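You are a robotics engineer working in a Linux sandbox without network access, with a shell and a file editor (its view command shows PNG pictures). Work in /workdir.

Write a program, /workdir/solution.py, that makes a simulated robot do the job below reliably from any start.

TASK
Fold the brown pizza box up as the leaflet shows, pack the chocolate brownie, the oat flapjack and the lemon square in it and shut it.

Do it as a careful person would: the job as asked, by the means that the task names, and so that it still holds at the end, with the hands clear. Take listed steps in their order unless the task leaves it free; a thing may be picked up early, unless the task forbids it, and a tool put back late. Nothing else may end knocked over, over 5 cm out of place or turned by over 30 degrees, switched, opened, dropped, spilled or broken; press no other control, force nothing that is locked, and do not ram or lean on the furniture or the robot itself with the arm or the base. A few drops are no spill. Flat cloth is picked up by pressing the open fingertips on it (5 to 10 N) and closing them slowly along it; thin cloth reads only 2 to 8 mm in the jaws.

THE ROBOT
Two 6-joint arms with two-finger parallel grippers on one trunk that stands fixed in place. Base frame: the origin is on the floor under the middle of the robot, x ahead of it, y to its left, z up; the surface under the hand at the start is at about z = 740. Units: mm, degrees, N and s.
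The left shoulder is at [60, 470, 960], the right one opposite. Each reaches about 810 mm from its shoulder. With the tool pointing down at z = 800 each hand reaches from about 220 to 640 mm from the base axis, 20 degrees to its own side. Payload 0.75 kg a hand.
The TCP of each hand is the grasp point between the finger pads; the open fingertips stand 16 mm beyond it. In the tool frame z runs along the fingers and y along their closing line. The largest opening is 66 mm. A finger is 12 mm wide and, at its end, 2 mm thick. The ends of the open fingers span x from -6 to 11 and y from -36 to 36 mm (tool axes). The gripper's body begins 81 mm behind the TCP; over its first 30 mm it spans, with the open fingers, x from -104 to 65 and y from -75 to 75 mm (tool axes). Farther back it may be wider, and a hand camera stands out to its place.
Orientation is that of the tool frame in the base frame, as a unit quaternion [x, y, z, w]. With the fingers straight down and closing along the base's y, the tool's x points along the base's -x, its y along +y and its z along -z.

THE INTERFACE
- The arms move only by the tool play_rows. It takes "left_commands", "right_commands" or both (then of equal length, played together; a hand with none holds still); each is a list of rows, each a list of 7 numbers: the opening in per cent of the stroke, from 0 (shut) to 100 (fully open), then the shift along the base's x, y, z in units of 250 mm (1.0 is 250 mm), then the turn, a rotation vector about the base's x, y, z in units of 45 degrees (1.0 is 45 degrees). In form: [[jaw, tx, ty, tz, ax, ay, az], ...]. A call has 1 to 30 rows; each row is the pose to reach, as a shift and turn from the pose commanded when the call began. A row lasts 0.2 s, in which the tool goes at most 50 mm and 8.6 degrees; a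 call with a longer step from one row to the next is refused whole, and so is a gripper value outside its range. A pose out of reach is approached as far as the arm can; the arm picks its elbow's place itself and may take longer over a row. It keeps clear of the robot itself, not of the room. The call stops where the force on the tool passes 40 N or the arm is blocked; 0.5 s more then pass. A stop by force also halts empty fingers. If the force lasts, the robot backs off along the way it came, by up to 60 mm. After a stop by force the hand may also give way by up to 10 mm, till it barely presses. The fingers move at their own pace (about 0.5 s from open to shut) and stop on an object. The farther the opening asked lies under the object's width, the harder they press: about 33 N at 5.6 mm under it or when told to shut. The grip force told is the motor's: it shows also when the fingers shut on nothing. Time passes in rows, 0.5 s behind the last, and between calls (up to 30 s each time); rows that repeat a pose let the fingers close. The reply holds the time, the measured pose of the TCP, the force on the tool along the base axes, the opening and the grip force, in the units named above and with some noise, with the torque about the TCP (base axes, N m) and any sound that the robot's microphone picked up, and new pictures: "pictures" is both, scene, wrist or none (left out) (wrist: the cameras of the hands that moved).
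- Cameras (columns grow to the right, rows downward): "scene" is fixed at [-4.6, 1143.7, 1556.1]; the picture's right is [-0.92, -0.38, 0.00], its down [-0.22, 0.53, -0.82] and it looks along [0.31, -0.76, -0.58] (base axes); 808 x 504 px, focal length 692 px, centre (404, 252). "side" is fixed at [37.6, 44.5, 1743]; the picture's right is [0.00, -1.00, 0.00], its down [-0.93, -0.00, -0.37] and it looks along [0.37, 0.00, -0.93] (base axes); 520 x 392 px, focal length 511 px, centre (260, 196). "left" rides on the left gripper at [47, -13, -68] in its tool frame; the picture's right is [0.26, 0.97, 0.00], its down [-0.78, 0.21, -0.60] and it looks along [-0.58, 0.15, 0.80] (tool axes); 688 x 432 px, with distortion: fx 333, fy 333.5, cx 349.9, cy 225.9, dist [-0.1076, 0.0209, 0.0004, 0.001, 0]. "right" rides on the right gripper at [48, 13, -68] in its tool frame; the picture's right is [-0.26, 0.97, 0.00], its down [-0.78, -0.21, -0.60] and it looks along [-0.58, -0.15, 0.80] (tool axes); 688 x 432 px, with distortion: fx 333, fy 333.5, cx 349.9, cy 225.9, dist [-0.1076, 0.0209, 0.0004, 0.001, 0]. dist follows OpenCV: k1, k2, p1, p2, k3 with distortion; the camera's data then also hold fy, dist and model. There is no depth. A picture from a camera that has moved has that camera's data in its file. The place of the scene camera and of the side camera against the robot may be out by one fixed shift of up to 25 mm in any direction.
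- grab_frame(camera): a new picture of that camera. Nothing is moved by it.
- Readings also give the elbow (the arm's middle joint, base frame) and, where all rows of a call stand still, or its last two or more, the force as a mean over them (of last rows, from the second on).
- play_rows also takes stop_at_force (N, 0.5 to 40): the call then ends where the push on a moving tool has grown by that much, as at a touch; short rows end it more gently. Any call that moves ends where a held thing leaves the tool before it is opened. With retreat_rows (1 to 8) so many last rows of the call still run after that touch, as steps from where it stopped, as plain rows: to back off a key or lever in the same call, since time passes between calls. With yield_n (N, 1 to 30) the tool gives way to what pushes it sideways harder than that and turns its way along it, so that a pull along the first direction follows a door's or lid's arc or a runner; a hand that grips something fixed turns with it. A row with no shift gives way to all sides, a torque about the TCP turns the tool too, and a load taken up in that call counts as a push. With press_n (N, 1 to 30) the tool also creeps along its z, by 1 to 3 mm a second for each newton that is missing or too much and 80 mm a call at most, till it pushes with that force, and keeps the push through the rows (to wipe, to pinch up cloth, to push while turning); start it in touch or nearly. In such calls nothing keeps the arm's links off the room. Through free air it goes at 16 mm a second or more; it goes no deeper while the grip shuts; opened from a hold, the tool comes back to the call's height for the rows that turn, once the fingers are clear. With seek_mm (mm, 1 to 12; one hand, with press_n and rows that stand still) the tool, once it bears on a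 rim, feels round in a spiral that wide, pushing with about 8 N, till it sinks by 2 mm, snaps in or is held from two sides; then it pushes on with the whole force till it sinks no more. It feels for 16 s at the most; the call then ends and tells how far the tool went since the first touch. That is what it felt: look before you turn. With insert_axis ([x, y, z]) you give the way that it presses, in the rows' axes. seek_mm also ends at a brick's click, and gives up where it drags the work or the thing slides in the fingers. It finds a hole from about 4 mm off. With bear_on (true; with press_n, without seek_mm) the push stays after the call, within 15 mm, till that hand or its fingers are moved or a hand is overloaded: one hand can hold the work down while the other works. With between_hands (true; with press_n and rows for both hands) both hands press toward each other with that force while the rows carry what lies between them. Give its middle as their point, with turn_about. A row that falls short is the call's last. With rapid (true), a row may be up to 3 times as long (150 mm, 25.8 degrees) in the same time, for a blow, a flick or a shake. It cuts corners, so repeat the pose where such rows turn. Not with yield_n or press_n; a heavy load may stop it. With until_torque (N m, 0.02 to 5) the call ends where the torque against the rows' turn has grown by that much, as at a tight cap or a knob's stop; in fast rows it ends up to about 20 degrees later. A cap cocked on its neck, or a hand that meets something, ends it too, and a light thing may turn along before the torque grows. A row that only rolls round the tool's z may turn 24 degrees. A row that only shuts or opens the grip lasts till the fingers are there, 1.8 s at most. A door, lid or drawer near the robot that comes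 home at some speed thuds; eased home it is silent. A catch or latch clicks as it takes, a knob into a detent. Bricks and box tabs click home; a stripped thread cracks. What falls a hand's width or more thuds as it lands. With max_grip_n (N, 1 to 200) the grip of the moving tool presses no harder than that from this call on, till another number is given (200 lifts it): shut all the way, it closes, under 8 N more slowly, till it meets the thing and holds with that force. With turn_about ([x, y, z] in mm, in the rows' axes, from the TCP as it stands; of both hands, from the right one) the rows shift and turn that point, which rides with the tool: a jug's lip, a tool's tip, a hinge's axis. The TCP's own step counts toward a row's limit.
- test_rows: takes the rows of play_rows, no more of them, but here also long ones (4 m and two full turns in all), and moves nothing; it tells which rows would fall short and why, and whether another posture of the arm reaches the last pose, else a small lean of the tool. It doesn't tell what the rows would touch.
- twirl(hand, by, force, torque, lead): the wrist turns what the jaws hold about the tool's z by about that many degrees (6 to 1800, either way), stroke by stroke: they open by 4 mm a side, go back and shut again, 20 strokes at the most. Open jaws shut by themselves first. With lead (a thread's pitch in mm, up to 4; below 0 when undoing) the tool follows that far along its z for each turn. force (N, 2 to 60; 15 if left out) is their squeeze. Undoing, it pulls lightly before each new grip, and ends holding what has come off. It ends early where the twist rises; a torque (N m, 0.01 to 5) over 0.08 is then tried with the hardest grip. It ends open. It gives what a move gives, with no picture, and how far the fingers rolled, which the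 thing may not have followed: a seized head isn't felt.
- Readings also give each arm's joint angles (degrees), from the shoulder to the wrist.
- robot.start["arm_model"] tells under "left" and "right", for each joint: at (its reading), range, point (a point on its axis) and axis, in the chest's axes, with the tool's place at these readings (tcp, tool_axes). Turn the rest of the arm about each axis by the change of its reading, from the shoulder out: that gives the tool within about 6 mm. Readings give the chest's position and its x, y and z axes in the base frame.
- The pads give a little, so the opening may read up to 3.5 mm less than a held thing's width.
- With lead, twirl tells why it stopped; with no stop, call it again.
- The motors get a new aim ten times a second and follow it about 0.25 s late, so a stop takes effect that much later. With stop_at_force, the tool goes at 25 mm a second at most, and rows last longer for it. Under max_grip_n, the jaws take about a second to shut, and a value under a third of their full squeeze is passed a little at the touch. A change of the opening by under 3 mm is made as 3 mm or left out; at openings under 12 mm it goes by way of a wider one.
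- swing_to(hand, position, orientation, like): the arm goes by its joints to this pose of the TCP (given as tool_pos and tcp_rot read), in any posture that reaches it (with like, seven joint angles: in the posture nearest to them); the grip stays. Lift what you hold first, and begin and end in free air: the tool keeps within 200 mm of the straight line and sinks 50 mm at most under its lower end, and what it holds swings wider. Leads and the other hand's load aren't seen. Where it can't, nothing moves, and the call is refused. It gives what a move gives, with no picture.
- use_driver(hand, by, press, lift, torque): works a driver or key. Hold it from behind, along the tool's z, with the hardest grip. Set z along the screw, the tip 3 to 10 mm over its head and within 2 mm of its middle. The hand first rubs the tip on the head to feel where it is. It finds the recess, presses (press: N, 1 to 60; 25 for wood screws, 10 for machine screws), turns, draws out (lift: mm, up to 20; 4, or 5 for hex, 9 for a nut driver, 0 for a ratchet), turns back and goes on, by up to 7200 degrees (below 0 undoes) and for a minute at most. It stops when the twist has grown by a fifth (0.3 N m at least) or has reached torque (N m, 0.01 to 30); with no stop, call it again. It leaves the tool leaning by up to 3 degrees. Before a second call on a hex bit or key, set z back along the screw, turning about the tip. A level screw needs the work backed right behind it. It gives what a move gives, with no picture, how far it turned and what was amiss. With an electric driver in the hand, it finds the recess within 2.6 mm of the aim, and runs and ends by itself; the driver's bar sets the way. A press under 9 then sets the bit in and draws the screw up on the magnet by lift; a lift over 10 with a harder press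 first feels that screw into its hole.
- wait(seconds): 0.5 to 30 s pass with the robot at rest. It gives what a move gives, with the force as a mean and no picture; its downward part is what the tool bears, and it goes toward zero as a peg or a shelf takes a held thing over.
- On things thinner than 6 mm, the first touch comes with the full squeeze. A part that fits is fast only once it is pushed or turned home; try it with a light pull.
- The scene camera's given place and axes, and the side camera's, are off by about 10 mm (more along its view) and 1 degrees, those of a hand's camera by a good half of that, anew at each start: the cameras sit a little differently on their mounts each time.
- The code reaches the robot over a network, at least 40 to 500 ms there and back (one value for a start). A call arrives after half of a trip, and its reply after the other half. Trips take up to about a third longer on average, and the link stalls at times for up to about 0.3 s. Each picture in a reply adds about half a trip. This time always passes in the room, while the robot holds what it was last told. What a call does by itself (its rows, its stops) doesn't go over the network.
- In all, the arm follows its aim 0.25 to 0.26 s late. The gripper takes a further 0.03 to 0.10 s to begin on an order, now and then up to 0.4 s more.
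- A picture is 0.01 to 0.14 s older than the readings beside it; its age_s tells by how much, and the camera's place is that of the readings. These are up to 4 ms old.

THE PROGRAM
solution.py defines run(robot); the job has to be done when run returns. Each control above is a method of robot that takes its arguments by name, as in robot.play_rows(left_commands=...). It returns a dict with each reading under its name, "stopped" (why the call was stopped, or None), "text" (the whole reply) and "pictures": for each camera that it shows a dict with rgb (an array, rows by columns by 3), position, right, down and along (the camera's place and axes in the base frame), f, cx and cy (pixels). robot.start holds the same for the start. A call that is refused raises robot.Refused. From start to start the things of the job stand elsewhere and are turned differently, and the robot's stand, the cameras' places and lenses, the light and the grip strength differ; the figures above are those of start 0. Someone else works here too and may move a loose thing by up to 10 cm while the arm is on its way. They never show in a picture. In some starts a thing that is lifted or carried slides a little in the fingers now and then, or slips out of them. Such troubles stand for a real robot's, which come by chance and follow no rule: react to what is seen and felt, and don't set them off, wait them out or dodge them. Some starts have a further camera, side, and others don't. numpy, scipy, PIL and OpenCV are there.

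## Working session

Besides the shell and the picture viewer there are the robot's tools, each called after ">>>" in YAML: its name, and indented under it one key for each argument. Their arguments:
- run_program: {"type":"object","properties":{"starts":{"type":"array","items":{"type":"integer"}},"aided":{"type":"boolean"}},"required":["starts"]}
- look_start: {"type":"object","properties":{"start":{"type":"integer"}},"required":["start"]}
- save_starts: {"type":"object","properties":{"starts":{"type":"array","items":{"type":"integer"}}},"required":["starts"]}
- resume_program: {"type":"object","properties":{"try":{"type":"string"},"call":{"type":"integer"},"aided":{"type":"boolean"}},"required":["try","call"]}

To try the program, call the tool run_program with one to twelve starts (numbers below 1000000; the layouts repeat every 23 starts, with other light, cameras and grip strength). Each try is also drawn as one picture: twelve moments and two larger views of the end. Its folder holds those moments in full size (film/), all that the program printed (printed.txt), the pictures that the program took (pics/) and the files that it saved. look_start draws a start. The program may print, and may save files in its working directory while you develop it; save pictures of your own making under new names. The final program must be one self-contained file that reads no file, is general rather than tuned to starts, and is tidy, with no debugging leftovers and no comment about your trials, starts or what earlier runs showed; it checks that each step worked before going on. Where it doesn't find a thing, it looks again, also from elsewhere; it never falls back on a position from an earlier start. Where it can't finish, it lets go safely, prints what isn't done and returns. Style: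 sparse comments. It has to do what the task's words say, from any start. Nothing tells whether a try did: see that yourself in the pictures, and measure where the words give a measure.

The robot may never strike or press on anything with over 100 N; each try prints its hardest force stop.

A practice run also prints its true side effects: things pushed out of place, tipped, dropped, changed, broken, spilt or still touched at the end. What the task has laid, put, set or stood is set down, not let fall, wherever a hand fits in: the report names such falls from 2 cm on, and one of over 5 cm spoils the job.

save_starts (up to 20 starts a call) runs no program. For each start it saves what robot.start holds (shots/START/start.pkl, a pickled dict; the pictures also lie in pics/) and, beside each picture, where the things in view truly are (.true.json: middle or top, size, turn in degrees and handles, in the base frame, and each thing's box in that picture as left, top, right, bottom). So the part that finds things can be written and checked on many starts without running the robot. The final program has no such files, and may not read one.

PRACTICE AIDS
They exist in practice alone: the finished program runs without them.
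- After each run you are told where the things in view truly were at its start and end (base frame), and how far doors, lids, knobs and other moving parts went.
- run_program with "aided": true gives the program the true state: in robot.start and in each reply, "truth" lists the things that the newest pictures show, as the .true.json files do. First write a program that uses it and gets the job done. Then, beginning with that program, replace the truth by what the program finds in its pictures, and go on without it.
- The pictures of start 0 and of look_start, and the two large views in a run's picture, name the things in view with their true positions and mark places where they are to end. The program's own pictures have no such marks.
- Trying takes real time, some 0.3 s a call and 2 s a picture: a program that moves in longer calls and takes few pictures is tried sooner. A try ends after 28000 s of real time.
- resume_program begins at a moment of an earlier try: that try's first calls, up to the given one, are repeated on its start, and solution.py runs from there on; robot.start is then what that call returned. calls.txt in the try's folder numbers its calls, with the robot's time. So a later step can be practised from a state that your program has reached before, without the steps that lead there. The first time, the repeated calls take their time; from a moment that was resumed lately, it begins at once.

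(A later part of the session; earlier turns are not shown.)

View /workdir/runs/131_start249/film.png

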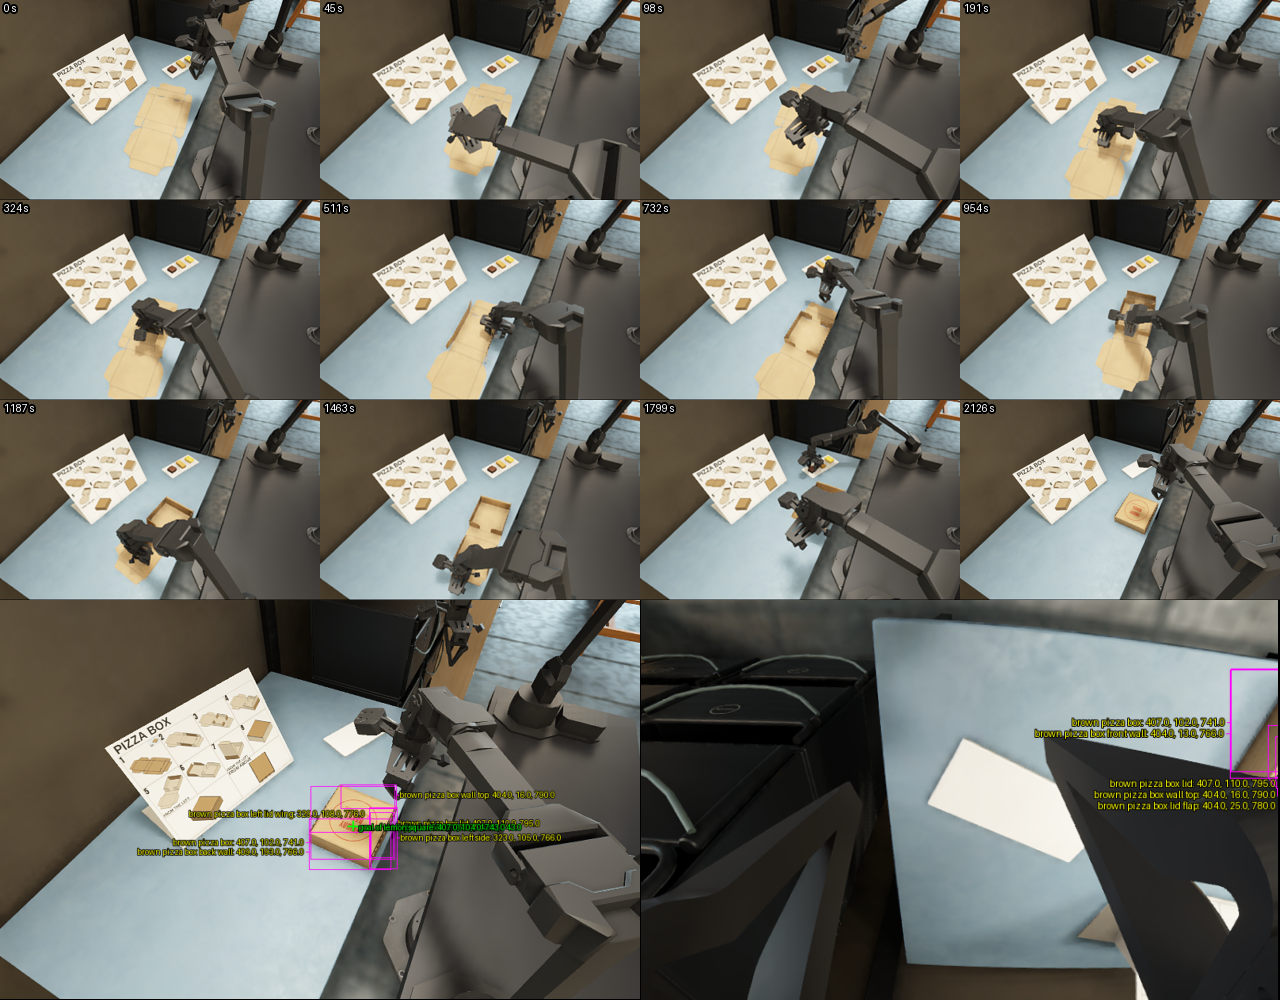

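```bash
cd /workdir; cat src/box.py | head -80; cat src/job.py
```

```text
CARD = 3.0
SIDES = 'left side', 'right side'
WINGS = 'left wing', 'right wing'
EARS = 'left front ear', 'left back ear', 'right back ear', 'right front ear'
SHUT = {'back': 88, 'lid': 90, 'flap': 90}
AJAR = {'back': (20, 90), 'lid': (0, 96), 'flap': (30, 96)}


def blank():
    """Each panel's parent, a point of its crease, its outward direction and its outline, all as the blank lies flat."""
    def both(half):
        return half + [(-x, y) for x, y in half[::-1]]

    parts = {
        'base': (None, (0, 0), (0, 0), both([(84, -89), (84, 89)])),
        'front': ('base', (0, -89), (0, -1), both([(84.3, -137), (84.3, -89)])),
        'top': ('front', (0, -137), (0, -1), both([(81, -144), (81, -137)])),
        'inner': ('top', (0, -144), (0, -1), both([(78, -190.8), (81, -144)])),
        'back': ('base', (0, 89), (0, 1), both([(84, 89), (84, 137)])),
        'lid': ('back', (0, 137), (0, 1), both([(80, 137), (80, 305)])),
        'flap': ('lid', (0, 305), (0, 1), both([(74.3, 305), (63, 344)])),
    }
    for name, s in (('left', -1), ('right', 1)):
        for part, parent, hinge, out, line in (
                (' side', 'base', (84, 0), (1, 0), [(84, -85.7), (132, -85.7), (132, 85.7), (84, 85.7)]),
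                (' tab', 'inner', (46, -190.8), (0, -1), [(30, -193.7), (62, -193.7), (62, -190.8), (30, -190.8)]),
                (' front ear', name + ' side', (108, -85.7), (0, -1), [(87, -145.5), (120, -145.5), (130, -127.5), (130, -85.7), (87, -85.7)]),
                (' back ear', name + ' side', (108, 85.7), (0, 1), [(87, 85.7), (130, 85.7), (130, 119.5), (120.3, 140), (87, 140)]),
                (' wing', 'lid', (80, 221), (1, 0), [(80, 141), (93, 147.4), (106.2, 160.8), (114.2, 175), (119.2, 185.5), (119.2, 282), (80, 297)])):
            parts[name + part] = parent, (s * hinge[0], hinge[1]), (s * out[0], out[1]), [(s * x, y) for x, y in line[::s]]
    return {name: Panel(*part) for name, part in parts.items()}


class Panel:
    def __init__(self, parent, hinge, out, outline):
        self.parent, self.hinge, self.out = parent, vec(*hinge, CARD / 2), vec(*out, 0)
        a = np.array([(*p, 0) for p in outline], float)
        b = np.roll(a, -1, 0)
        sides = np.array([unit(n) for n in np.cross(b - a, Z)])
        self.corners = np.r_[a, a + CARD * Z]
        self.normals, self.levels = np.r_[sides, [Z, -Z]], np.r_[(sides * a).sum(1), CARD, 0]
        # Points along the edges, each with the normals of the cut side and of the face that meet there.
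        rim = [(p + t * (q - p) + CARD * Z * (face > 0), n, face * Z) for p, q, n in zip(a, b, sides) for face in (1, -1)
               for count in [int(np.linalg.norm(q - p) / 5)] for t in (np.arange(count) + 0.5) / max(count, 1)]
        self.rim, self.cut, self.face = np.transpose(rim, (1, 0, 2))


PANELS = blank()


class Box:
    def __init__(self, x, y, yaw, angle=None):
        self.x, self.y, self.yaw = x, y, yaw
        self.angle = dict(angle or dict.fromkeys(PANELS, 0.0))

    @property
    def R(self):
        return turn(Z, self.yaw)

    @property
    def closure(self):
        """The lid's angle from the table; 180 is shut."""
        return self.angle['back'] + self.angle['lid']

    def __call__(self, *p):
        return vec(self.x, self.y, TABLE) + self.R @ vec(*p)

    def local(self, p):
        return (p - self(0, 0, 0)) @ self.R

    def bent(self, angles):
        return Box(self.x, self.y, self.yaw, {**self.angle, **angles})

    def moved(self, x, y, yaw):
        return Box(x, y, yaw, self.angle)

    def frames(self):
        out = {'base': (self.R, self(0, 0, 0))}


class Job(Rig):
    def __init__(self, robot):
        super().__init__(robot)
        self.box = self.table = None
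        self.unsure, self.cakes, self.gains, self.cramped = {}, {}, {}, False

    def fixed_views(self):
        pictures = {name: self.robot.grab_frame(camera=name)['pictures'][name] for name in self.robot.start['pictures'] if name not in ('left', 'right')}
        if not self.box:
            self.gains = {name: balance([View(picture, *camera_pose(picture))]) for name, picture in pictures.items()}
        return [View(picture, *camera_pose(picture), self.gains[name]) for name, picture in pictures.items()]

    def survey(self):
        """Finds the blank, and learns from its outline where the arms truly are."""
        for arm in self.arms:
            arm.sync()
        for arm in self.arms:
            arm.park()
        for _ in range(3):
            fixed = self.fixed_views()
            box, shots = search(Box(430, 190, 0), fixed, 260, 90), {}
            for arm in self.arms:
                shots[arm] = []
                for i, (toward, aside, roll) in enumerate(GLANCES):
                    target = box(0, (-110, 40, 230)[i % 3] if arm is self.left else -90, 0)
                    if arm is self.right:
                        toward, roll = toward + 10, 0.6 * roll
                    if arm.gaze(target, arm.facing(target, toward, aside, roll), (250, 300)[i % 2]):
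                        shots[arm].append(arm.snap())
                arm.park()
            if self.settle(box, shots):
                self.table = Table(self.box, (arm.view(shot) for arm in shots for shot in shots[arm]))
                return
        raise Trouble('the blank is not seen well enough')

    def settle(self, box, shots):
        for arm in shots:
            arm.error, arm.gains = np.zeros(15), np.ones(3)
            arm.gains = balance(arm.view(shot) for shot in shots[arm])
        for rough in (True, False, True, False):
            sights = {arm: [(shot[0], *seen) for shot in shots[arm] for seen in [sight(box, arm.view(shot), rough)] if seen] for arm in shots}
            if not any(sights.values()):
                break
            box, agreed = calibrate(box, sights)
            if not rough and agreed > 0.8 and all(len(sights[arm]) >= max(6, 0.7 * len(shots[arm])) for arm in shots):
                self.box = box
                return True
        return False

    def update(self, views, guess=None, lenient=False):
        """Brings the box up to date if these views show it; True once they also show the creases that were last worked on."""
        box = recognise(guess or self.box, views, self.unsure, lenient)
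        if box:
            shown, found = tally(box, views)
            clear = [name for name in self.unsure for some in [carried(name)]
                     if found[some].sum() > max(7, 0.6 * shown[some].sum()) or name == 'flap' and box.closure > 170]
            self.box = box.bent({name: self.box.angle[name] for name in self.unsure if name not in clear})
            if len(clear) == len(self.unsure):
                self.unsure = {}
                return True
        return None if box is None else False

    def peek(self, arm):
        """Looks at the box from where the hand is, and from farther off if that doesn't do."""
        view = arm.view()
        if not self.update([view]):
            p, R = arm.aim()
            self.look(arm, view)
            arm.go(p, R)

    def look(self, arm, *views, least=2):
        """Looks at the box from one side after another till it is made out."""
        placed = False
        top = np.concatenate(self.box.bent({name: np.mean(span) for name, span in self.unsure.items()}).corners())[:, 2].max()
        for i, (toward, aside, roll) in enumerate(LOOKS):
            spots = [self.box.on(name, PANELS[name].hinge) for name in self.unsure] * 2 + [self.box(0, 30, 0)]
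            target = vec(*np.mean(spots, 0)[:2], TABLE)
            if arm.gaze(target, arm.facing(target, toward, aside, roll), max(290, top - TABLE + 125)):
                views = *views[-2:], arm.view()
            if len(views) >= least:
                seen = self.update(views, lenient=i > 4)
                if seen is None:
                    seen = self.update(views, search(self.box, views, 120, 30), i > 4)
                if seen:
                    return
                placed |= seen is not None
            if i % 3 == 2 and not placed:
                self.box, views = search(self.box, self.fixed_views(), 160, 45), ()
        if not placed:
            raise Trouble('the box is not found')
        self.unsure = {}

    def persist(self, step, *args):
        """Does a step; after a mishap the hands draw back, look again and take it up from what is then seen."""
        for remaining in range(4, -1, -1):
            try:
                return step(*args)
            except (Trouble, self.robot.Refused) as trouble:
                if not remaining:
                    raise
                print(f'{trouble}; trying again')
                self.cramped = isinstance(trouble, OutOfReach)
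                self.retire()
                if self.box:
                    self.look(self.left)

    def retire(self):
        for arm in self.arms:
            with suppress(Trouble, self.robot.Refused):
                withdraw(arm)

    def station(self, wish, suits, yaws):
        """The place nearest to the wish that is clear of other things and suits the next step with some room to spare."""
        points, wish = self.box.footprint(), vec(*wish)
        places = [vec(x, y, yaw) for x in range(350, 560, 10) for y in range(-20, 400, 10) for yaw in yaws]
        places.sort(key=lambda place: np.linalg.norm((place - wish) * (1, 1, 4)))
        for (gap, spare), place in product(((15, 6), (8, 4), (0, 2)), places):
            box = self.box.moved(*place)
            if self.table.room(box, points) > gap and suits(box, spare):
                return box
        raise Trouble('there is no room for the box')

    def route(self, goal):
        """Places through which the box gets to the goal clear of other things."""
        points = self.box.footprint()
        a, b = (vec(box.x, box.y, box.yaw) for box in (self.box, goal))

        def cost(via):
            way = np.r_[np.linspace(a, via, 9)[1:], np.linspace(via, b, 9)[1:]]
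            return sum(max(0, 8 - self.table.room(goal.moved(*p), points)) for p in way) + 0.02 * np.abs(via - (a + b) / 2).sum()

        via = min((a + (b - a) * (0.5, 0.5, t) + (x, y, 0) for t in (0.5, 0, 1) for x in range(-60, 61, 20) for y in range(-60, 61, 20)), key=cost)
        return [goal.moved(*via), goal]

    def drag(self, goal):
        """Draws the flat blank along with the fingertips; it can't be turned that way."""
        arm, box = self.left, self.box
        spot = max((vec(x, y, CARD) for y in (60, 140) for x in (0, 45)), key=lambda p: min(box(*p)[0] - self.table.edge, 70) - 0.1 * p[0] - 0.01 * p[1])
        hold(arm, box(*spot), either(arm, box.R @ frame(-Z, Y), box(*spot), goal(*spot)), 12, jaw=66)
        for place in self.route(goal):
            arm.move((place(*spot), None), point=TIP, speed=8, push=4.5 * unit(place(*spot) - arm.aim(TIP)[0]) - 12 * Z)
        unhold(arm)
        self.box = goal
        self.look(arm)

    def slide(self, goal):
        """Moves the box by one of its side walls."""
        arm, box = self.left, self.box
        side = -1 if box.angle['left side'] > 45 else 1
        way = [box] + self.route(goal)
        spot, outside = vec(84 * side, 0, 14), vec(93 * side, 0, 14)
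        Q = max((turn(axis, lean) @ frame(-Z, s * X) for axis, lean in ((X, 0), (X, -10), (X, -20)) for s in (1, -1)),
                key=lambda Q: min(8, arm.ease([(b(*spot) - b.R @ Q @ TIP, b.R @ Q) for b in way])) - Q[2, 2])
        arm.go(box(*outside) + 76 * Z, box.R @ Q, point=TIP, jaw=44)
        arm.move((box(*outside), None), point=TIP, speed=15)
        arm.move((box(*spot), None, ORIGIN, 0), point=TIP, speed=3, max_grip_n=20, rest=2)
        arm.move(*[(b(*spot), b.R @ Q) for b in way[1:]], point=TIP, speed=15, rate=3, rest=1)
        arm.move((goal(*outside), None, ORIGIN, 40), point=TIP, speed=3)
        arm.move((goal(*outside) + 100 * Z, None), point=TIP, speed=20)
        self.box = goal
        self.look(arm)

    def place(self, wish, suits, near=30):
        """Has the box stand where the next step can be done."""
        goal = self.station(wish, suits, (0, -10, 10, -20, 20))
        near, self.cramped = 16 if self.cramped else near, False
        for attempt in range(5):
            box = self.box
            off = max(np.hypot(box.x - goal.x, box.y - goal.y), 4 * abs(box.yaw - goal.yaw))
            if off < 3 * attempt or off < near and suits(box, 0):
                return
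            self.slide(box.moved(goal.x, goal.y, goal.yaw))
        raise Trouble('the box cannot be moved')

    def foldable(self, box, name, spare, drift=0):
        """Whether the left hand can work on this panel, also after its strokes have shifted the box by drift."""
        shifted = box.moved(*box(*(-drift * PANELS[name].out))[:2], box.yaw)
        for box in (box, shifted)[:2 if drift else 1]:
            if box.x < max(self.table.edge + 70, 372) + spare:
                return False
            crease = Crease(self.left, box, name)
            outer = crease.spot(-crease.length - 12)
            if (crease.room < 3 + spare / 2 or outer[0] < self.table.edge + 8 + spare
                    or crease.spot(-20)[0] < 278 + spare or self.table.room(box, box.local(outer)[None]) < 12 + spare):
                return False
        return True

    def fold(self, name, enough, tilt, jaw=None, wish=None):
        """Raises a panel and creases it till it stays at enough degrees."""
        crease, outcome, tries, late, sweeps, relief = None, None, 0, 0, 0, 0
        for _ in range(20):
            angle = self.box.angle[name]
            if angle >= enough - 1.5 * max(sweeps - 2, 0):
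                return
            movable = max(self.box.angle['left side'], self.box.angle['right side']) > 45
            if movable and not self.foldable(self.box, name, -3):
                self.place(wish, lambda box, spare: self.foldable(box, name, spare, 25))
                crease = None
            if not crease or not crease.suits(self.box):
                crease = Crease(self.left, self.box, name)
                crease.hover()
                self.peek(self.left)
            crease.box = self.box
            try:
                if angle > 50 and jaw:
                    self.unsure = {name: (50, 110)}
                    self.box = self.box.bent({ear: -7 for ear in EARS if PANELS[ear].parent == name})
                    crease.sweep(max(jaw - 2 * sweeps, 14), 30, relief)
                    sweeps += 1
                else:
                    if angle < 12 and outcome != 'raised':
                        angle = 0
                    grip, rate = CATCHES[tries % len(CATCHES)] if angle < 4 else (10.5 if angle < 16 else 18, 3.5)
                    most = 40 if jaw or angle < 10 else 30 if angle < 22 else min(18 + 5 * late, 40)
                    tries, late = tries + (angle < 4), late + (angle >= 22)
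                    self.unsure = {name: (0, 84)}
                    outcome = crease.stroke(angle, grip, rate, most, relief)
< truncated lines 300-365 >
...turn (box.x > max(self.table.edge + 65, 372) + spare and self.table.room(box, np.array([(0, -front, 0)])) > spare
                and self.left.ease([(p - R @ TIP, R)]) > 0)

    def at_front(self, box, spare):
        """Whether the hands can raise the front wall here."""
        way = raising(box)
        return self.anchorable(box, spare, 205) and self.right.ease(way[:-1:2] + way[-1:]) > 2 + spare / 2

    def front_wall(self):
        for _ in range(4):
            if self.box.angle['front'] > 43:
                return
            if self.box.angle['front'] < 8:
                self.fold('inner', 17, 10, wish=(400, 225, 0))
            self.place((400, 205, 0), self.at_front, near=60)
            box, arm, way = self.box, self.right, raising(self.box)
            hold(self.left, *self.base_anchor(box, -10), 20)
            self.unsure = {'front': (0, 90)}
            arm.go(*way[0][:2], jaw=0)
            arm.move(way[1], speed=12, max_grip_n=200)
            for k in range(2, len(way), 3):
                arm.move(*way[k:k + 3], speed=5, rest=1)
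            self.wait(20)
            arm.move(*[under_front(box, angle) for angle in (85, 70, 55, 40)], front_pose(box, -120, 70, 48), speed=10)
            arm.park()
            unhold(self.left)
            self.look(self.left)
        raise Trouble('the front wall does not come up')

    def wall_top(self):
        for _ in range(3):
            if self.box.angle['top'] > 35:
                return
            self.place((400, 205, 0), lambda box, spare: top_way(self.left, box)[0] > spare / 2, near=150)
            self.unsure = {'front': (20, 80), 'top': (0, 90), 'inner': (0, 60)}
            fold_top(self.left, self.box, 25)
            self.box = self.box.bent({'front': 46, 'top': 50, 'inner': 10})
            self.look(self.left)
        raise Trouble('the wall top does not fold')

    def double_wall(self):
        for _ in range(4):
            if self.box.angle['front'] < 76:
                self.roll()
            if self.box.angle['front'] >= 76 and self.latch():
                return
        raise Trouble('the front wall does not lock')

    def roll(self):
        def suits(box, spare):
            return self.anchorable(box, spare, 125) and any(self.right.ease(rolling(box, side)[::2]) > spare / 2 for side in ROLL_LEANS)

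        self.place((400, 130, 10), suits, near=60)
        box, arm = self.box, self.right
        way = max((rolling(box, side) for side in ROLL_LEANS), key=lambda way: min(arm.ease(way[::2]), 0))
        hold(self.left, *self.base_anchor(box), 20)
        self.unsure = {'front': (30, 93), 'top': (36, 99), 'inner': (0, 120)}
        arm.go(*front_pose(box, -100, 80, 45, 44)[:2], jaw=44)
        arm.move(way[0], speed=15, max_grip_n=200)
        for pose in way[1:-4]:
            arm.move(pose, speed=4, rate=3, rest=1)
            if arm.force()[2] > 20 and arm.at(TIP)[2] > TABLE + 32:
                break
        else:
            for _ in range(4):
                for pose in way[-4:-1]:
                    arm.move(pose, speed=4, rate=3, rest=3)
                if arm.width() < 11:
                    break
            arm.move(way[-1], speed=4, rate=3, rest=1)
        arm.move((arm.pose()[0] + 70 * Z, None), speed=15)
        arm.park()
        unhold(self.left)
        self.box = box.bent({'front': 90, 'top': 75, 'inner': 100})
        self.look(self.left)

    def latch(self):
        self.place((400, 150, 0), lambda box, spare: min(pinch_way(self.left, box, x)[0] for x in (46, -46)) > spare / 2, near=150)
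        for x, grip in ((0, 14), (0, 200), (46, 20), (-46, 20)):
            pinch_wall(self.left, self.box, x, grip)
            p = self.box(x, -84, 53)
            hold(self.left, p, either(self.left, self.box.R @ frame(-Z, X), p, p + 70 * Z), 24)
            self.wait(3)
            unhold(self.left, 70)
            if self.clicks >= 2:
                break
        self.box, self.unsure = self.box.bent({'front': 90, 'top': 90, 'inner': 90}), {'front': (30, 93)}
        self.look(self.left)
        return self.clicks >= 2 and self.box.angle['front'] > 84

    def lid_edges(self):
        for name in WINGS:
            self.fold(name, 88, 44, 16, (self.box.x, 150, 0))
        self.fold('flap', 40, 6, wish=(self.box.x, 150, 0))

    def top_anchor(self, box):
        return box(0, -83, 54), box.R @ turn(X, 38) @ frame(-Z, X)

    def at_lid(self, box, spare):
        """Whether the hands can raise and shut the lid here."""
        (p, R), (q, S) = self.top_anchor(box), backstop(box)
        tuck = [(flap_spot(box, 62, 104) - tucking(box) @ tip(32, -1), tucking(box)), (box(0, -56, 51) - tucking(box, 18) @ tip(54, 1), tucking(box, 18))]
        return (box.x > max(self.table.edge + 90, 350) + spare and min(self.right.ease([(p - R @ TIP, R)]), self.right.ease(tuck)) > spare / 2
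                and min(lid_way(self.left, box)[0], wing_way(self.left, box)[0]) > spare / 2 and self.left.ease([(q - S @ TIP, S)]) > 0)

    def back_wall(self):
        for _ in range(4):
            if self.box.angle['back'] > 34:
                return
            self.place((400, 110, 0), self.at_lid, near=80)
            box, arm = self.box, self.left
            hold(self.right, *self.top_anchor(box))
            self.unsure = {'back': (0, 75), 'lid': (-6, 30)}
            if box.angle['back'] < 16:
                lift_lid(arm, box)
                self.box = box.bent({'back': 25})
            else:
                side = push_lid(arm, box, 100)
                self.wait(25)
                p, R = lid_pose(box, 40, side, 25)
                arm.move(*[lid_pose(box, angle, side) for angle in np.linspace(95, 42, 10)], (p, R), (p - 50 * R[:, 2], R), (p - 50 * R[:, 2] + 100 * Z, R))
                self.box = box.bent({'back': 41})
            unhold(self.right)
            self.right.park()
            self.look(arm)
        raise Trouble('the back wall does not come up')

    def find(self, *names):
        """Looks for cakes where they last were, then all over the table; a find has to show from a second side too."""
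        missing = list(names)
        known = [self.cakes[name].p for name in names if name in self.cakes]
        places = known * 2 + [*HAUNTS, self.box(0, 0, 0)] * 2
        for attempt, place in enumerate(places):
            arm = self.left if place[1] > min(self.box.y - 90, 0) else self.right
            arm.other().park()
            if not arm.gaze(place, arm.facing(place, 10, 0, (0, 40, -40)[attempt % 3]), 270):
                continue
            view = arm.view()
            for cake in filter(None, [spot(view, name, place, 170, self.box) for name in missing]):
                for aside, roll in ((15, 30), (-15, -30), (0, 70)):
                    seen = arm.gaze(cake.p, arm.facing(cake.p, 5, aside, roll), 230) and spot(arm.view(), cake.name, cake.p, 12, self.box)
                    if seen and np.linalg.norm(seen.p[:2] - cake.p[:2]) < 10:
                        self.cakes[cake.name] = seen
                        missing.remove(cake.name)
                        places.insert(attempt + 1, seen.p)
                        break
            if not missing:
                return
        raise Trouble(f'the {missing[0]} is not found')

    def carry(self, cake, goal, grasp, swing, wary):
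        """Takes a cake to the goal, unless it turns out to lie elsewhere than planned for; a wary hand looks again from close by."""
        arm, jaw = grasp.arm, min(66, grasp.width + 20)
        arm.other().park()
        p, R = grasp_pose(grasp, cake.p)
        arm.go(p + R @ HOVER, R, jaw=66)
        arm.move((p + R @ HOVER, R), rest=1)
        seen = spot(arm.view(), cake.name, cake.p, 12, self.box)
        twist = seen and (seen.yaw - cake.yaw + 45) % 90 - 45
        if not seen or np.linalg.norm(seen.p[:2] - cake.p[:2]) > 8 or abs(twist) > 8:
            return
        grasp, swing = grasp._replace(heading=grasp.heading + twist), swing - twist
        p, R = grasp_pose(grasp, seen.p)
        arm.move((p - 30 * R[:, 2], R), speed=20, rest=1)
        if wary and not remains(arm.view(), seen):
            arm.move((p + R @ HOVER, R), speed=20)
            return
        arm.move((p - 30 * R[:, 2], R), jaw=jaw)
        arm.move((p, R), speed=6, rest=1)
        arm.grip(0, rows=14, max_grip_n=TOUCH)
        arm.grip(0, rows=4, max_grip_n=HOLD)
        way, arm.laden = carriage(self.box, grasp, seen.p, goal, swing), True
        try:
            for poses, speed in ((way[:1], 12), (way[1:], 22), ([grasp_pose(grasp, goal + 12 * Z, swing)], 14), ([grasp_pose(grasp, goal, swing)], 4)):
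                if not holds(grasp):
                    raise Trouble(f'the {cake.name} is not in the hand')
                arm.move(*poses, speed=speed, rate=5, rest=1)
        except Trouble:
            if holds(grasp):
                arm.sync()
                arm.move(*way[np.argmin([np.linalg.norm(pose[0] - arm.aim()[0]) for pose in way])::-1], (p, R), speed=8, rate=4, rest=1)
            raise
        finally:
            arm.laden = False
        self.cakes[cake.name] = Cake(cake.name, goal, seen.yaw + swing)
        arm.grip(grasp.width + 12, rows=4)
        p, R = arm.aim()
        arm.move((p + 30 * Z, R), speed=10)
        arm.move((p + 55 * Z - 50 * R[:, 2], R), speed=20)

    def pack(self):
        """Where the right hand can't reach far enough into the box, a cake is set down near by and then moved on."""
        self.find(*CAKES)
        names, far = list(CAKES), 3 * unit(self.box(0, 0, 0) - self.right.points[1])
        for i, name in enumerate(names):
            for attempt in range(7):
                self.place((350, 0, 0), lambda box, spare: box.x > max(self.table.edge + 80, 354) + spare, near=50 if i or attempt else 25)
                self.find(name)
                cake, later = self.cakes[name], [n for n in names[i + 1:] if not self.cakes[n].inside(self.box)]
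                if cake.inside(self.box) and (not later or packing(self.arms, self.box, self.cakes, later)):
                    break
                plan = packing(self.arms, self.box, self.cakes, [name] + later) or packing(self.arms, self.box, self.cakes, [name], far)
                if cake.inside(self.box) and (not plan or np.linalg.norm(plan[0] - cake.p) < 15):
                    break
                if not plan:
                    raise Trouble(f'the {name} is out of reach')
                self.carry(cake, *plan, wary=attempt < 4)
                self.right.park()
                self.look(self.left)
            else:
                raise Trouble(f'the {name} does not get into the box')

    def shut(self):
        for _ in range(4):
            if self.box.closure > 174:
                return
            if self.box.closure > 162:
                self.press_lid()
            else:
                self.tuck_lid()
        raise Trouble('the lid does not stay shut')

    def press_lid(self):
        arm, p = self.left, self.box(0, -60, 52)
        self.unsure = dict(AJAR)
        arm.go(p + 90 * Z, either(arm, self.box.R @ frame(-Z, X), p, p + 90 * Z), point=TIP, jaw=0)
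        arm.move((p + 45 * Z, None), point=TIP, speed=15)
        sink(arm, p, TIP)
        self.wait(30)
        unhold(arm)
        self.box = self.box.bent({'back': 88, 'lid': 90})
        self.look(arm, least=3)

    def tuck_lid(self):
        self.place((400, 110, 0), self.at_lid, near=150)
        box, left, right = self.box, self.left, self.right
        hold(right, *self.top_anchor(box))
        self.unsure = dict(AJAR)
        push_lid(left, box, 148)
        p, R = right.pose()
        right.move((p, R), (p - 15 * R[:, 2], R), speed=5)
        right.move((box(0, -135, 95), R), point=TIP)
        low, flap = tip(40, -1), box.angle['flap']
        right.go(flap_spot(box, 58, flap, 45) - 30 * box.R @ Y, tucking(box), point=low, jaw=40)
        right.move((flap_spot(box, 58, flap, 12), None), point=low, speed=15)
        right.move((flap_spot(box, 58, flap), None), (flap_spot(box, 62, flap + 4), None, -2 * Z), point=low, speed=5, rest=1)
        p, R = backstop(box)
        left.move((left.aim(TIP)[0] + 50 * Z, None), point=TIP, speed=15)
        left.go(box(0, 125, 150), either(left, R, p, p + 150 * Z), point=TIP)
        left.move((box(0, 110, 12), None), point=TIP, speed=20)
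        left.move((p + 4 * Z, None), (p, None), (p, None, -20 * Z), point=TIP, speed=5, rest=1)
        force, back = 0.0, box.R @ Y
        for lid, angle in [(62, a) for a in np.linspace(flap + 14, 103, 5)] + [(62, 103)] * 2 + [(lid, 103) for lid in (66, 70, 74, 76, 78)]:
            goal, jaw = flap_spot(box, lid, angle), np.interp(angle, (84, 103), (40, 32))
            right.move((goal, None), point=tip(jaw, -1), push=(force + 4 * (angle - flap) / (103 - flap)) * back - 2 * Z, jaw=jaw, speed=5, rest=1)
            lag = (goal - right.at(tip(jaw, -1))) @ back
            if lag > 8:
                raise Trouble('the flap does not give')
            force = np.clip(force + 0.25 * lag, -2, 9)
        p = right.at(tip(32, 1))
        for lean, jaw in ((30, 32), (22, 40), (18, 54)):
            right.move((p - tucking(box, lean) @ tip(jaw, 1), tucking(box, lean), -2 * Z, jaw), speed=4, rate=3, rest=1)
        p, self.box = box(0, -56, 54), box.bent(SHUT)
        sink(right, p, tip(54, 1))
        self.wait(25)
        right.move((p, None), (p + 15 * Z, None), point=tip(54, 1), speed=5)
        right.move((p + 15 * Z - 100 * tucking(box, 18)[:, 2], None), point=tip(54, 1))
        left.move((left.at(TIP), None), (box(0, 110, 10), None), (box(0, 125, 130), None), point=TIP, speed=12)
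        right.park()
        self.look(left, least=3)


CATCHES = [(14, 4), (18, 4), (10.5, 4), (22, 4), (14, 6), (25, 5)]
HAUNTS = [vec(x, y, TABLE) for x, y in ((480, -170), (420, -280), (420, -60), (580, -100), (580, -270), (520, 60), (400, -420))]
LOOKS = [(5, 0, 20), (15, 0, 70), (5, 0, -40), (20, 20, 20), (15, -20, -70), (-10, 0, 0), (25, 0, -10), (0, 20, 85), (0, -20, 40)]
GLANCES = [(0, 0, 0), (25, 0, 0), (-15, 0, 20), (0, 30, 10), (25, 25, 60), (0, 0, 85), (-15, 20, 80), (25, -10, 85),
           (0, -30, 50), (0, -30, -10), (25, -25, -60), (0, 0, -85), (-15, -20, -80), (25, 10, -85), (0, 30, -50)]


def run(robot):
    job = Job(robot)
    steps = {'finding the blank': job.survey, 'the side walls': job.sides, 'the ears': job.ears, 'the front wall': job.front_wall,
             'the wall top': job.wall_top, 'the inner wall and its tabs': job.double_wall, "the lid's wings and flap": job.lid_edges,
             'the back wall': job.back_wall, 'packing the cakes': job.pack, 'shutting the lid': job.shut}
    for i, step in enumerate(steps.values()):
        try:
            job.persist(step)
        except (Trouble, robot.Refused) as trouble:
            print(f'Stopped: {trouble}. Not done: {", ".join(list(steps)[i:])}.')
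            job.retire()
            return
    print('The box is folded, packed and shut.')
```

```bash
cd /workdir; ls runs/131_start249/pics | tail -30; tail -60 runs/131_start249/calls.txt | cut -c1-260
```

```text
824_left.json
824_left.png
826_left.json
826_left.png
829_right.json
829_right.png
831_right.json
831_right.png
835_right.json
835_right.png
837_right.json
837_right.png
851_left.json
851_left.png
853_left.json
853_left.png
856_left.json
856_left.png
858_left.json
858_left.png
866_left.json
866_left.png
869_left.json
869_left.png
917_left.json
917_left.png
919_left.json
919_left.png
921_left.json
921_left.png
797 1982.6 s play_rows
798 1984.4 s play_rows
799 1986.8 s play_rows
800 1988.1 s play_rows
801 1989.9 s play_rows
802 1992.0 s play_rows
803 1992.8 s play_rows
804 1995.8 s play_rows
805 1996.6 s play_rows
806 2001.3 s play_rows
807 2002.8 s play_rows
808 2005.2 s play_rows
809 2011.9 s play_rows
810 2015.0 s play_rows
811 2017.2 s play_rows
812 2020.2 s play_rows
813 2026.5 s play_rows
814 2028.9 s play_rows
815 2030.0 s play_rows
816 2033.2 s play_rows
817 2034.6 s play_rows
818 2036.7 s play_rows
819 2038.1 s play_rows
820 2041.7 s play_rows
821 2043.8 s play_rows
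822 2047.0 s play_rows
823 2048.3 s play_rows
824 2049.3 s play_rows
825 2050.4 s play_rows
826 2051.4 s play_rows
827 2052.4 s play_rows
828 2053.4 s play_rows
829 2054.5 s play_rows
830 2055.9 s play_rows
831 2057.3 s play_rows
832 2058.8 s play_rows
833 2060.0 s play_rows
834 2061.2 s play_rows
835 2063.1 s play_rows
836 2065.0 s play_rows
837 2066.2 s play_rows
838 2068.4 s play_rows
839 2069.5 s play_rows
840 2070.5 s play_rows
841 2071.5 s play_rows
842 2072.6 s play_rows
843 2073.6 s play_rows
844 2074.6 s play_rows
845 2075.6 s play_rows
846 2101.2 s wait
847 2103.4 s play_rows
848 2104.7 s play_rows
849 2109.3 s play_rows
850 2112.8 s play_rows
851 2115.8 s play_rows
852 2116.6 s play_rows
853 2119.5 s play_rows
854 2120.4 s play_rows
855 2125.1 s play_rows
856 2125.9 s play_rows
```

```bash
cd /workdir; python3 - <<'E'
import cv2,numpy as np
d='runs/131_start249/pics/'
n=['851_left','858_left','869_left','917_left','919_left','921_left']
ims=[cv2.imread(d+x+'.png') for x in n]
for i,x in zip(ims,n): cv2.putText(i,x,(5,20),0,.7,(0,255,255),2)
cv2.imwrite('tmp/m.png',np.vstack([np.hstack(ims[i:i+2]) for i in (0,2,4)]))
E
cat src/cake.py
```

```text
CAKES = {'chocolate brownie': (46, 46, 20), 'oat flapjack': (70, 34, 19), 'lemon square': (56, 40, 19)}
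# Weights of tint, redness and light that bring each cake out, and the likeness asked for; glare on the icing calls for a second set.
HUES = {'chocolate brownie': [(0, 1, -0.25, 0.68)], 'oat flapjack': [(1, -1, 0, 0.8)], 'lemon square': [(1, -1, 0, 0.8), (1, -2.3, 0, 0.69)]}
BOARD = 8.0
# The jaws overshoot their limit as they meet a cake, so the grip is built up in two steps.
TOUCH, HOLD = 2.5, 4.0


class Cake:
    def __init__(self, name, p, yaw):
        self.name, self.p, self.yaw, self.size = name, p, yaw, vec(*CAKES[name])

    def corners(self):
        return self.p + np.array(list(product((-0.5, 0.5), (-0.5, 0.5), (0, 1)))) * self.size @ turn(Z, self.yaw).T

    def rim(self, eye, *gaps):
        """Points so many mm outside of the outline that the cake has from the eye, level with its top."""
        P, top = self.corners(), self.p[2] + self.size[2]
        P = eye + (P - eye) * (eye[2] - top) / (eye[2] - P[:, 2:])
        a = P[cv2.convexHull(np.float32(P[:, :2]), returnPoints=False)[:, 0]]
        rim = np.array([(p + t * (q - p), unit(np.cross(q - p, Z))) for p, q in zip(a, np.roll(a, -1, 0))
                        if np.linalg.norm(q - p) > 25 for t in np.linspace(0.1, 0.9, 12)])
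        return np.array([rim[:, 0] + gap * rim[:, 1] for gap in gaps])

    def contrast(self, view, gap):
        hue, opened = view.sample(self.rim(view.p, -gap, -gap / 2, gap / 2, gap), view.hue, view.open)
        return (hue[:2] - hue[2:]).mean(0) * (opened.min(0) > 0.99)

    def refined(self, view):
        def moved(x):
            return Cake(self.name, self.p + (*x[:2], 0), self.yaw + 2 * x[2])

        x = np.zeros(3)
        for gap in (5, 2):
            x = minimize(lambda x: -np.tanh(3 * moved(x).contrast(view, gap)).mean(), x, method='Nelder-Mead',
                         options={'initial_simplex': np.r_[[x], x + gap / 2 * np.eye(3)], 'xatol': 0.1}).x
        return moved(x)

    def likeness(self, view):
        """The share of the outline along which the picture shows this cake's colour ending."""
        contrast = self.contrast(view, 3)
        redness, tint = map(np.median, view.sample(self.rim(view.p, -9), view.redness, view.tint))
        return np.mean(contrast > max(0.05, 0.3 * np.median(contrast))) * (tint > BROWN) * ((redness > 0.44 * tint) == ('brownie' in self.name))

    def settled(self, view, box):
        """The cake put on what it is seen to lie on: the box's floor, the board or the table."""
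        tint, clear = view.sample(Grid(self.p, 200, 8).points, view.tint, view.clear)
        around, seen = view.sample(self.rim(view.p, 6, 9), view.tint, view.open)
        board = np.percentile(around[seen > 0.99], 70) > np.percentile(tint[clear > 0.99], 15) + 0.1
        z = TABLE + (CARD if abs(box.local(self.p)[:2]).max() < 85 else BOARD * board)
        ray = self.p + self.size[2] / 2 * Z - view.p
        return Cake(self.name, self.p + ray * (z - self.p[2]) / ray[2], self.yaw).refined(view)

    def inside(self, box, spare=0):
        """Whether the cake lies on the box's floor, clear of where the lid's wings and flap come down."""
        x, y, _ = box.local(self.corners()).T
        return abs(x).max() < 71 - spare and -73 + spare < y.min() and y.max() < 85 - spare


def candidates(view, name, centre, half, box):
    top = TABLE + BOARD + CAKES[name][2]
    grid, patch = Grid(centre, half + 60, 3, top), Grid(centre, 60, 3, top)
    hue, seen = view.sample(grid.points, view.hue, view.open)
    seen *= (box.cast(view.p, grid.points.reshape(-1, 3)).min(0) > 1).reshape(seen.shape)
    scores = []
    for yaw in range(0, 180, 15):
        body = patch.cover([Cake(name, vec(*centre[:2], TABLE + BOARD), yaw).corners()], view.p)
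        (n, a, aa), (m, b, bb) = ([cv2.filter2D(seen * hue ** k, -1, np.float32(part / part.sum()), borderType=cv2.BORDER_CONSTANT) for k in range(3)]
                                  for part in (body, cv2.dilate(body, np.ones((7, 7))) - body))
        a, aa, b, bb = a / (n + 1e-3), aa / (n + 1e-3), b / (m + 1e-3), bb / (m + 1e-3)
        scores.append((a - b) / np.sqrt(abs(aa - a * a) + abs(bb - b * b) + 0.004) * (n > 0.9) * (m > 0.6))
    scores = np.array(scores)
    for _ in range(3):
        k, j, i = np.unravel_index(scores.argmax(), scores.shape)
        if scores[k, j, i] > 0.8:
            yield Cake(name, vec(*grid.points[j, i, :2], TABLE + BOARD), 15.0 * k).refined(view).settled(view, box)
        scores[:, max(j - 12, 0):j + 12, max(i - 12, 0):i + 12] = 0


def spot(view, name, centre, half, box):
    """The cake, if the view shows it within half mm of the centre; else None."""
    for a, b, c, enough in HUES[name]:
        view.hue = a * view.tint + b * view.redness + c * view.light
        best = max(candidates(view, name, centre, half, box), key=lambda cake: cake.likeness(view), default=None)
        if best and best.likeness(view) > enough:
            return best


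def remains(view, cake):
    """Whether the view still shows the cake at its place."""
    for a, b, c, _ in HUES[cake.name]:
        view.hue = a * view.tint + b * view.redness + c * view.light
        found = cake.refined(view)
        if np.linalg.norm(found.p - cake.p) < 8 and found.likeness(view) > 0.65:
            return True
    return False


PAD = vec(3.5, 0, 8)
HOVER = vec(14, 0, -105)
Grasp = namedtuple('Grasp', 'cost arm width heading lean aside')


def grasp_pose(grasp, p, swing=0.0):
    """The tool at a cake whose underside is at p."""
    R = turn(Z, grasp.heading + swing) @ frame(-Z, Y) @ turn(Y, grasp.lean) @ turn(X, grasp.aside)
    rise = 4 + 6 * abs(sin(grasp.lean)) + 8 * cos(grasp.lean) + grasp.width / 2 * abs(sin(grasp.aside))
    return p + rise * Z - R @ PAD, R


def holds(grasp):
    return abs(grasp.arm.width() - grasp.width + 3) < 7


def fits(box, cakes, p, R, jaw):
    """Whether the gripper stands clear of the box and the cakes."""
    body = [(x, y, -81) for x in range(-104, 66, 13) for y in range(-75, 76, 15)] + [(x, y, -55) for x in (30, 48, 65) for y in (-35, 0, 35)]
    fingers = [(x * (8.5 + 0.2 * h) + 2.5, y * (jaw / 2 + 2 + 0.33 * h), 16 - h) for x in (-1, 0, 1) for y in (-1, 1) for h in range(0, 90, 8)]
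    points = p + np.array(body + fingers) @ R.T
    x, y, z = box.local(points).T
    walls = (abs(x) < 90) & (abs(y + 1.5) < 94) & ((abs(x) > 79.5) | (abs(y - 2) > 79.5))
    lid = (abs(x) < 90) & (y > 89) & (z < ((y - 89) * sin(box.angle['back']) + 44) / cos(min(box.angle['back'], 80)))
    touching = [(abs((points - cake.p) @ turn(Z, cake.yaw)) < cake.size * (0.5, 0.5, 1) + 2).all(1).any() for cake in cakes]
    return not (lid.any() or (walls & (z < 55)).any() or any(touching))


def grasps(arms, box, cake, others):
    """The ways in which a hand can take the cake, the most upright first."""
    found = []
    for arm, quarter, lean, aside in product(arms, range(4), range(-35, 36, 5), (0, -10, 10)):
        width = cake.size[1 - quarter % 2]
        grasp = Grasp(abs(lean) + 3 * abs(aside) + 40 * (width > 50), arm, width, cake.yaw + 90 * quarter, lean, aside)
        p, R = grasp_pose(grasp, cake.p)
        if (width < 60 and arm.spans(p, R) and fits(box, others, p, R, min(66, width + 20))
                and arm.ease([(p + R @ HOVER, R), (p, R), (p + 61 * Z, R)]) > 3):
            found.append(grasp)
    return sorted(found, key=lambda grasp: grasp.cost)


def carriage(box, grasp, start, goal, swing):
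    """Poses that take a cake from above its place to above the goal, low except over the box's wall; a cake may slide down in the jaws."""
    way = [(start + t * (goal - start), t * swing) for t in np.linspace(0, 1, 13)]
    return [grasp_pose(grasp, vec(*p[:2], TABLE + np.interp(abs(box.local(p)[:2]).max(), (140, 175), (69, 45))), a) for p, a in way]


def delivery(box, others, cake, options, goal):
    """The best grasp, and the turn on the way, with which the cake can be set down at the goal."""
    for grasp in options:
        a, b = (p - grasp.arm.points[1] for p in (cake.p, goal))
        natural = np.degrees(np.arctan2(b[1], b[0]) - np.arctan2(a[1], a[0]))
        for swing in natural + np.array(sorted(range(-135, 136, 15), key=abs)):
            p, R = grasp_pose(grasp, goal, swing)
            if (p[0] > 290 and grasp.arm.spans(p + 66 * Z, R, 4) and Cake(cake.name, goal, cake.yaw + swing).inside(box, 4)
                    and fits(box, others, p, R, grasp.width + 12) and grasp.arm.ease(carriage(box, grasp, cake.p, goal, swing)[::3] + [(p, R)]) > 3):
                return grasp, swing


def packing(arms, box, cakes, names, pull=ORIGIN):
    """Finds places in the box for the named cakes, each with room for any turn; returns the first one's, with its grasp and turn."""
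    lying = [cake for cake in cakes.values() if cake.name not in names]
    radius = {name: np.hypot(*CAKES[name][:2]) / 2 for name in names}
    options = {name: grasps(arms, box, cakes[name], [cake for cake in cakes.values() if cake.name != name]) for name in names}

    @cache
    def gap(p):
        return min([99] + [np.linalg.norm(np.maximum(abs((box(*p, 0) - c.p) @ turn(Z, c.yaw)) - c.size / 2, 0)[:2]) for c in lying])

    @cache
    def plan(name, p):
        return delivery(box, lying, cakes[name], options[name], box(*p, CARD))

    ranked = []
    for places in product(*[list(product(np.linspace(r - 72, 72 - r, 5), np.linspace(r - 68, 77 - r, 5))) for r in radius.values()]):
        chosen = list(zip(names, places))
        room = min([8] + [gap(p) - radius[name] for name, p in chosen]
                   + [np.hypot(p[0] - q[0], p[1] - q[1]) - radius[a] - radius[b] for (a, p), (b, q) in combinations(chosen, 2)])
        if room > 0 and all(plan(*choice) for choice in chosen):
            ranked.append((sum(plan(*choice)[0].cost for choice in chosen) - 3 * room - pull @ box(*places[0], 0), places[0]))
    if ranked:
        p = min(ranked)[1]
        return box(*p, CARD), *plan(names[0], p)
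```

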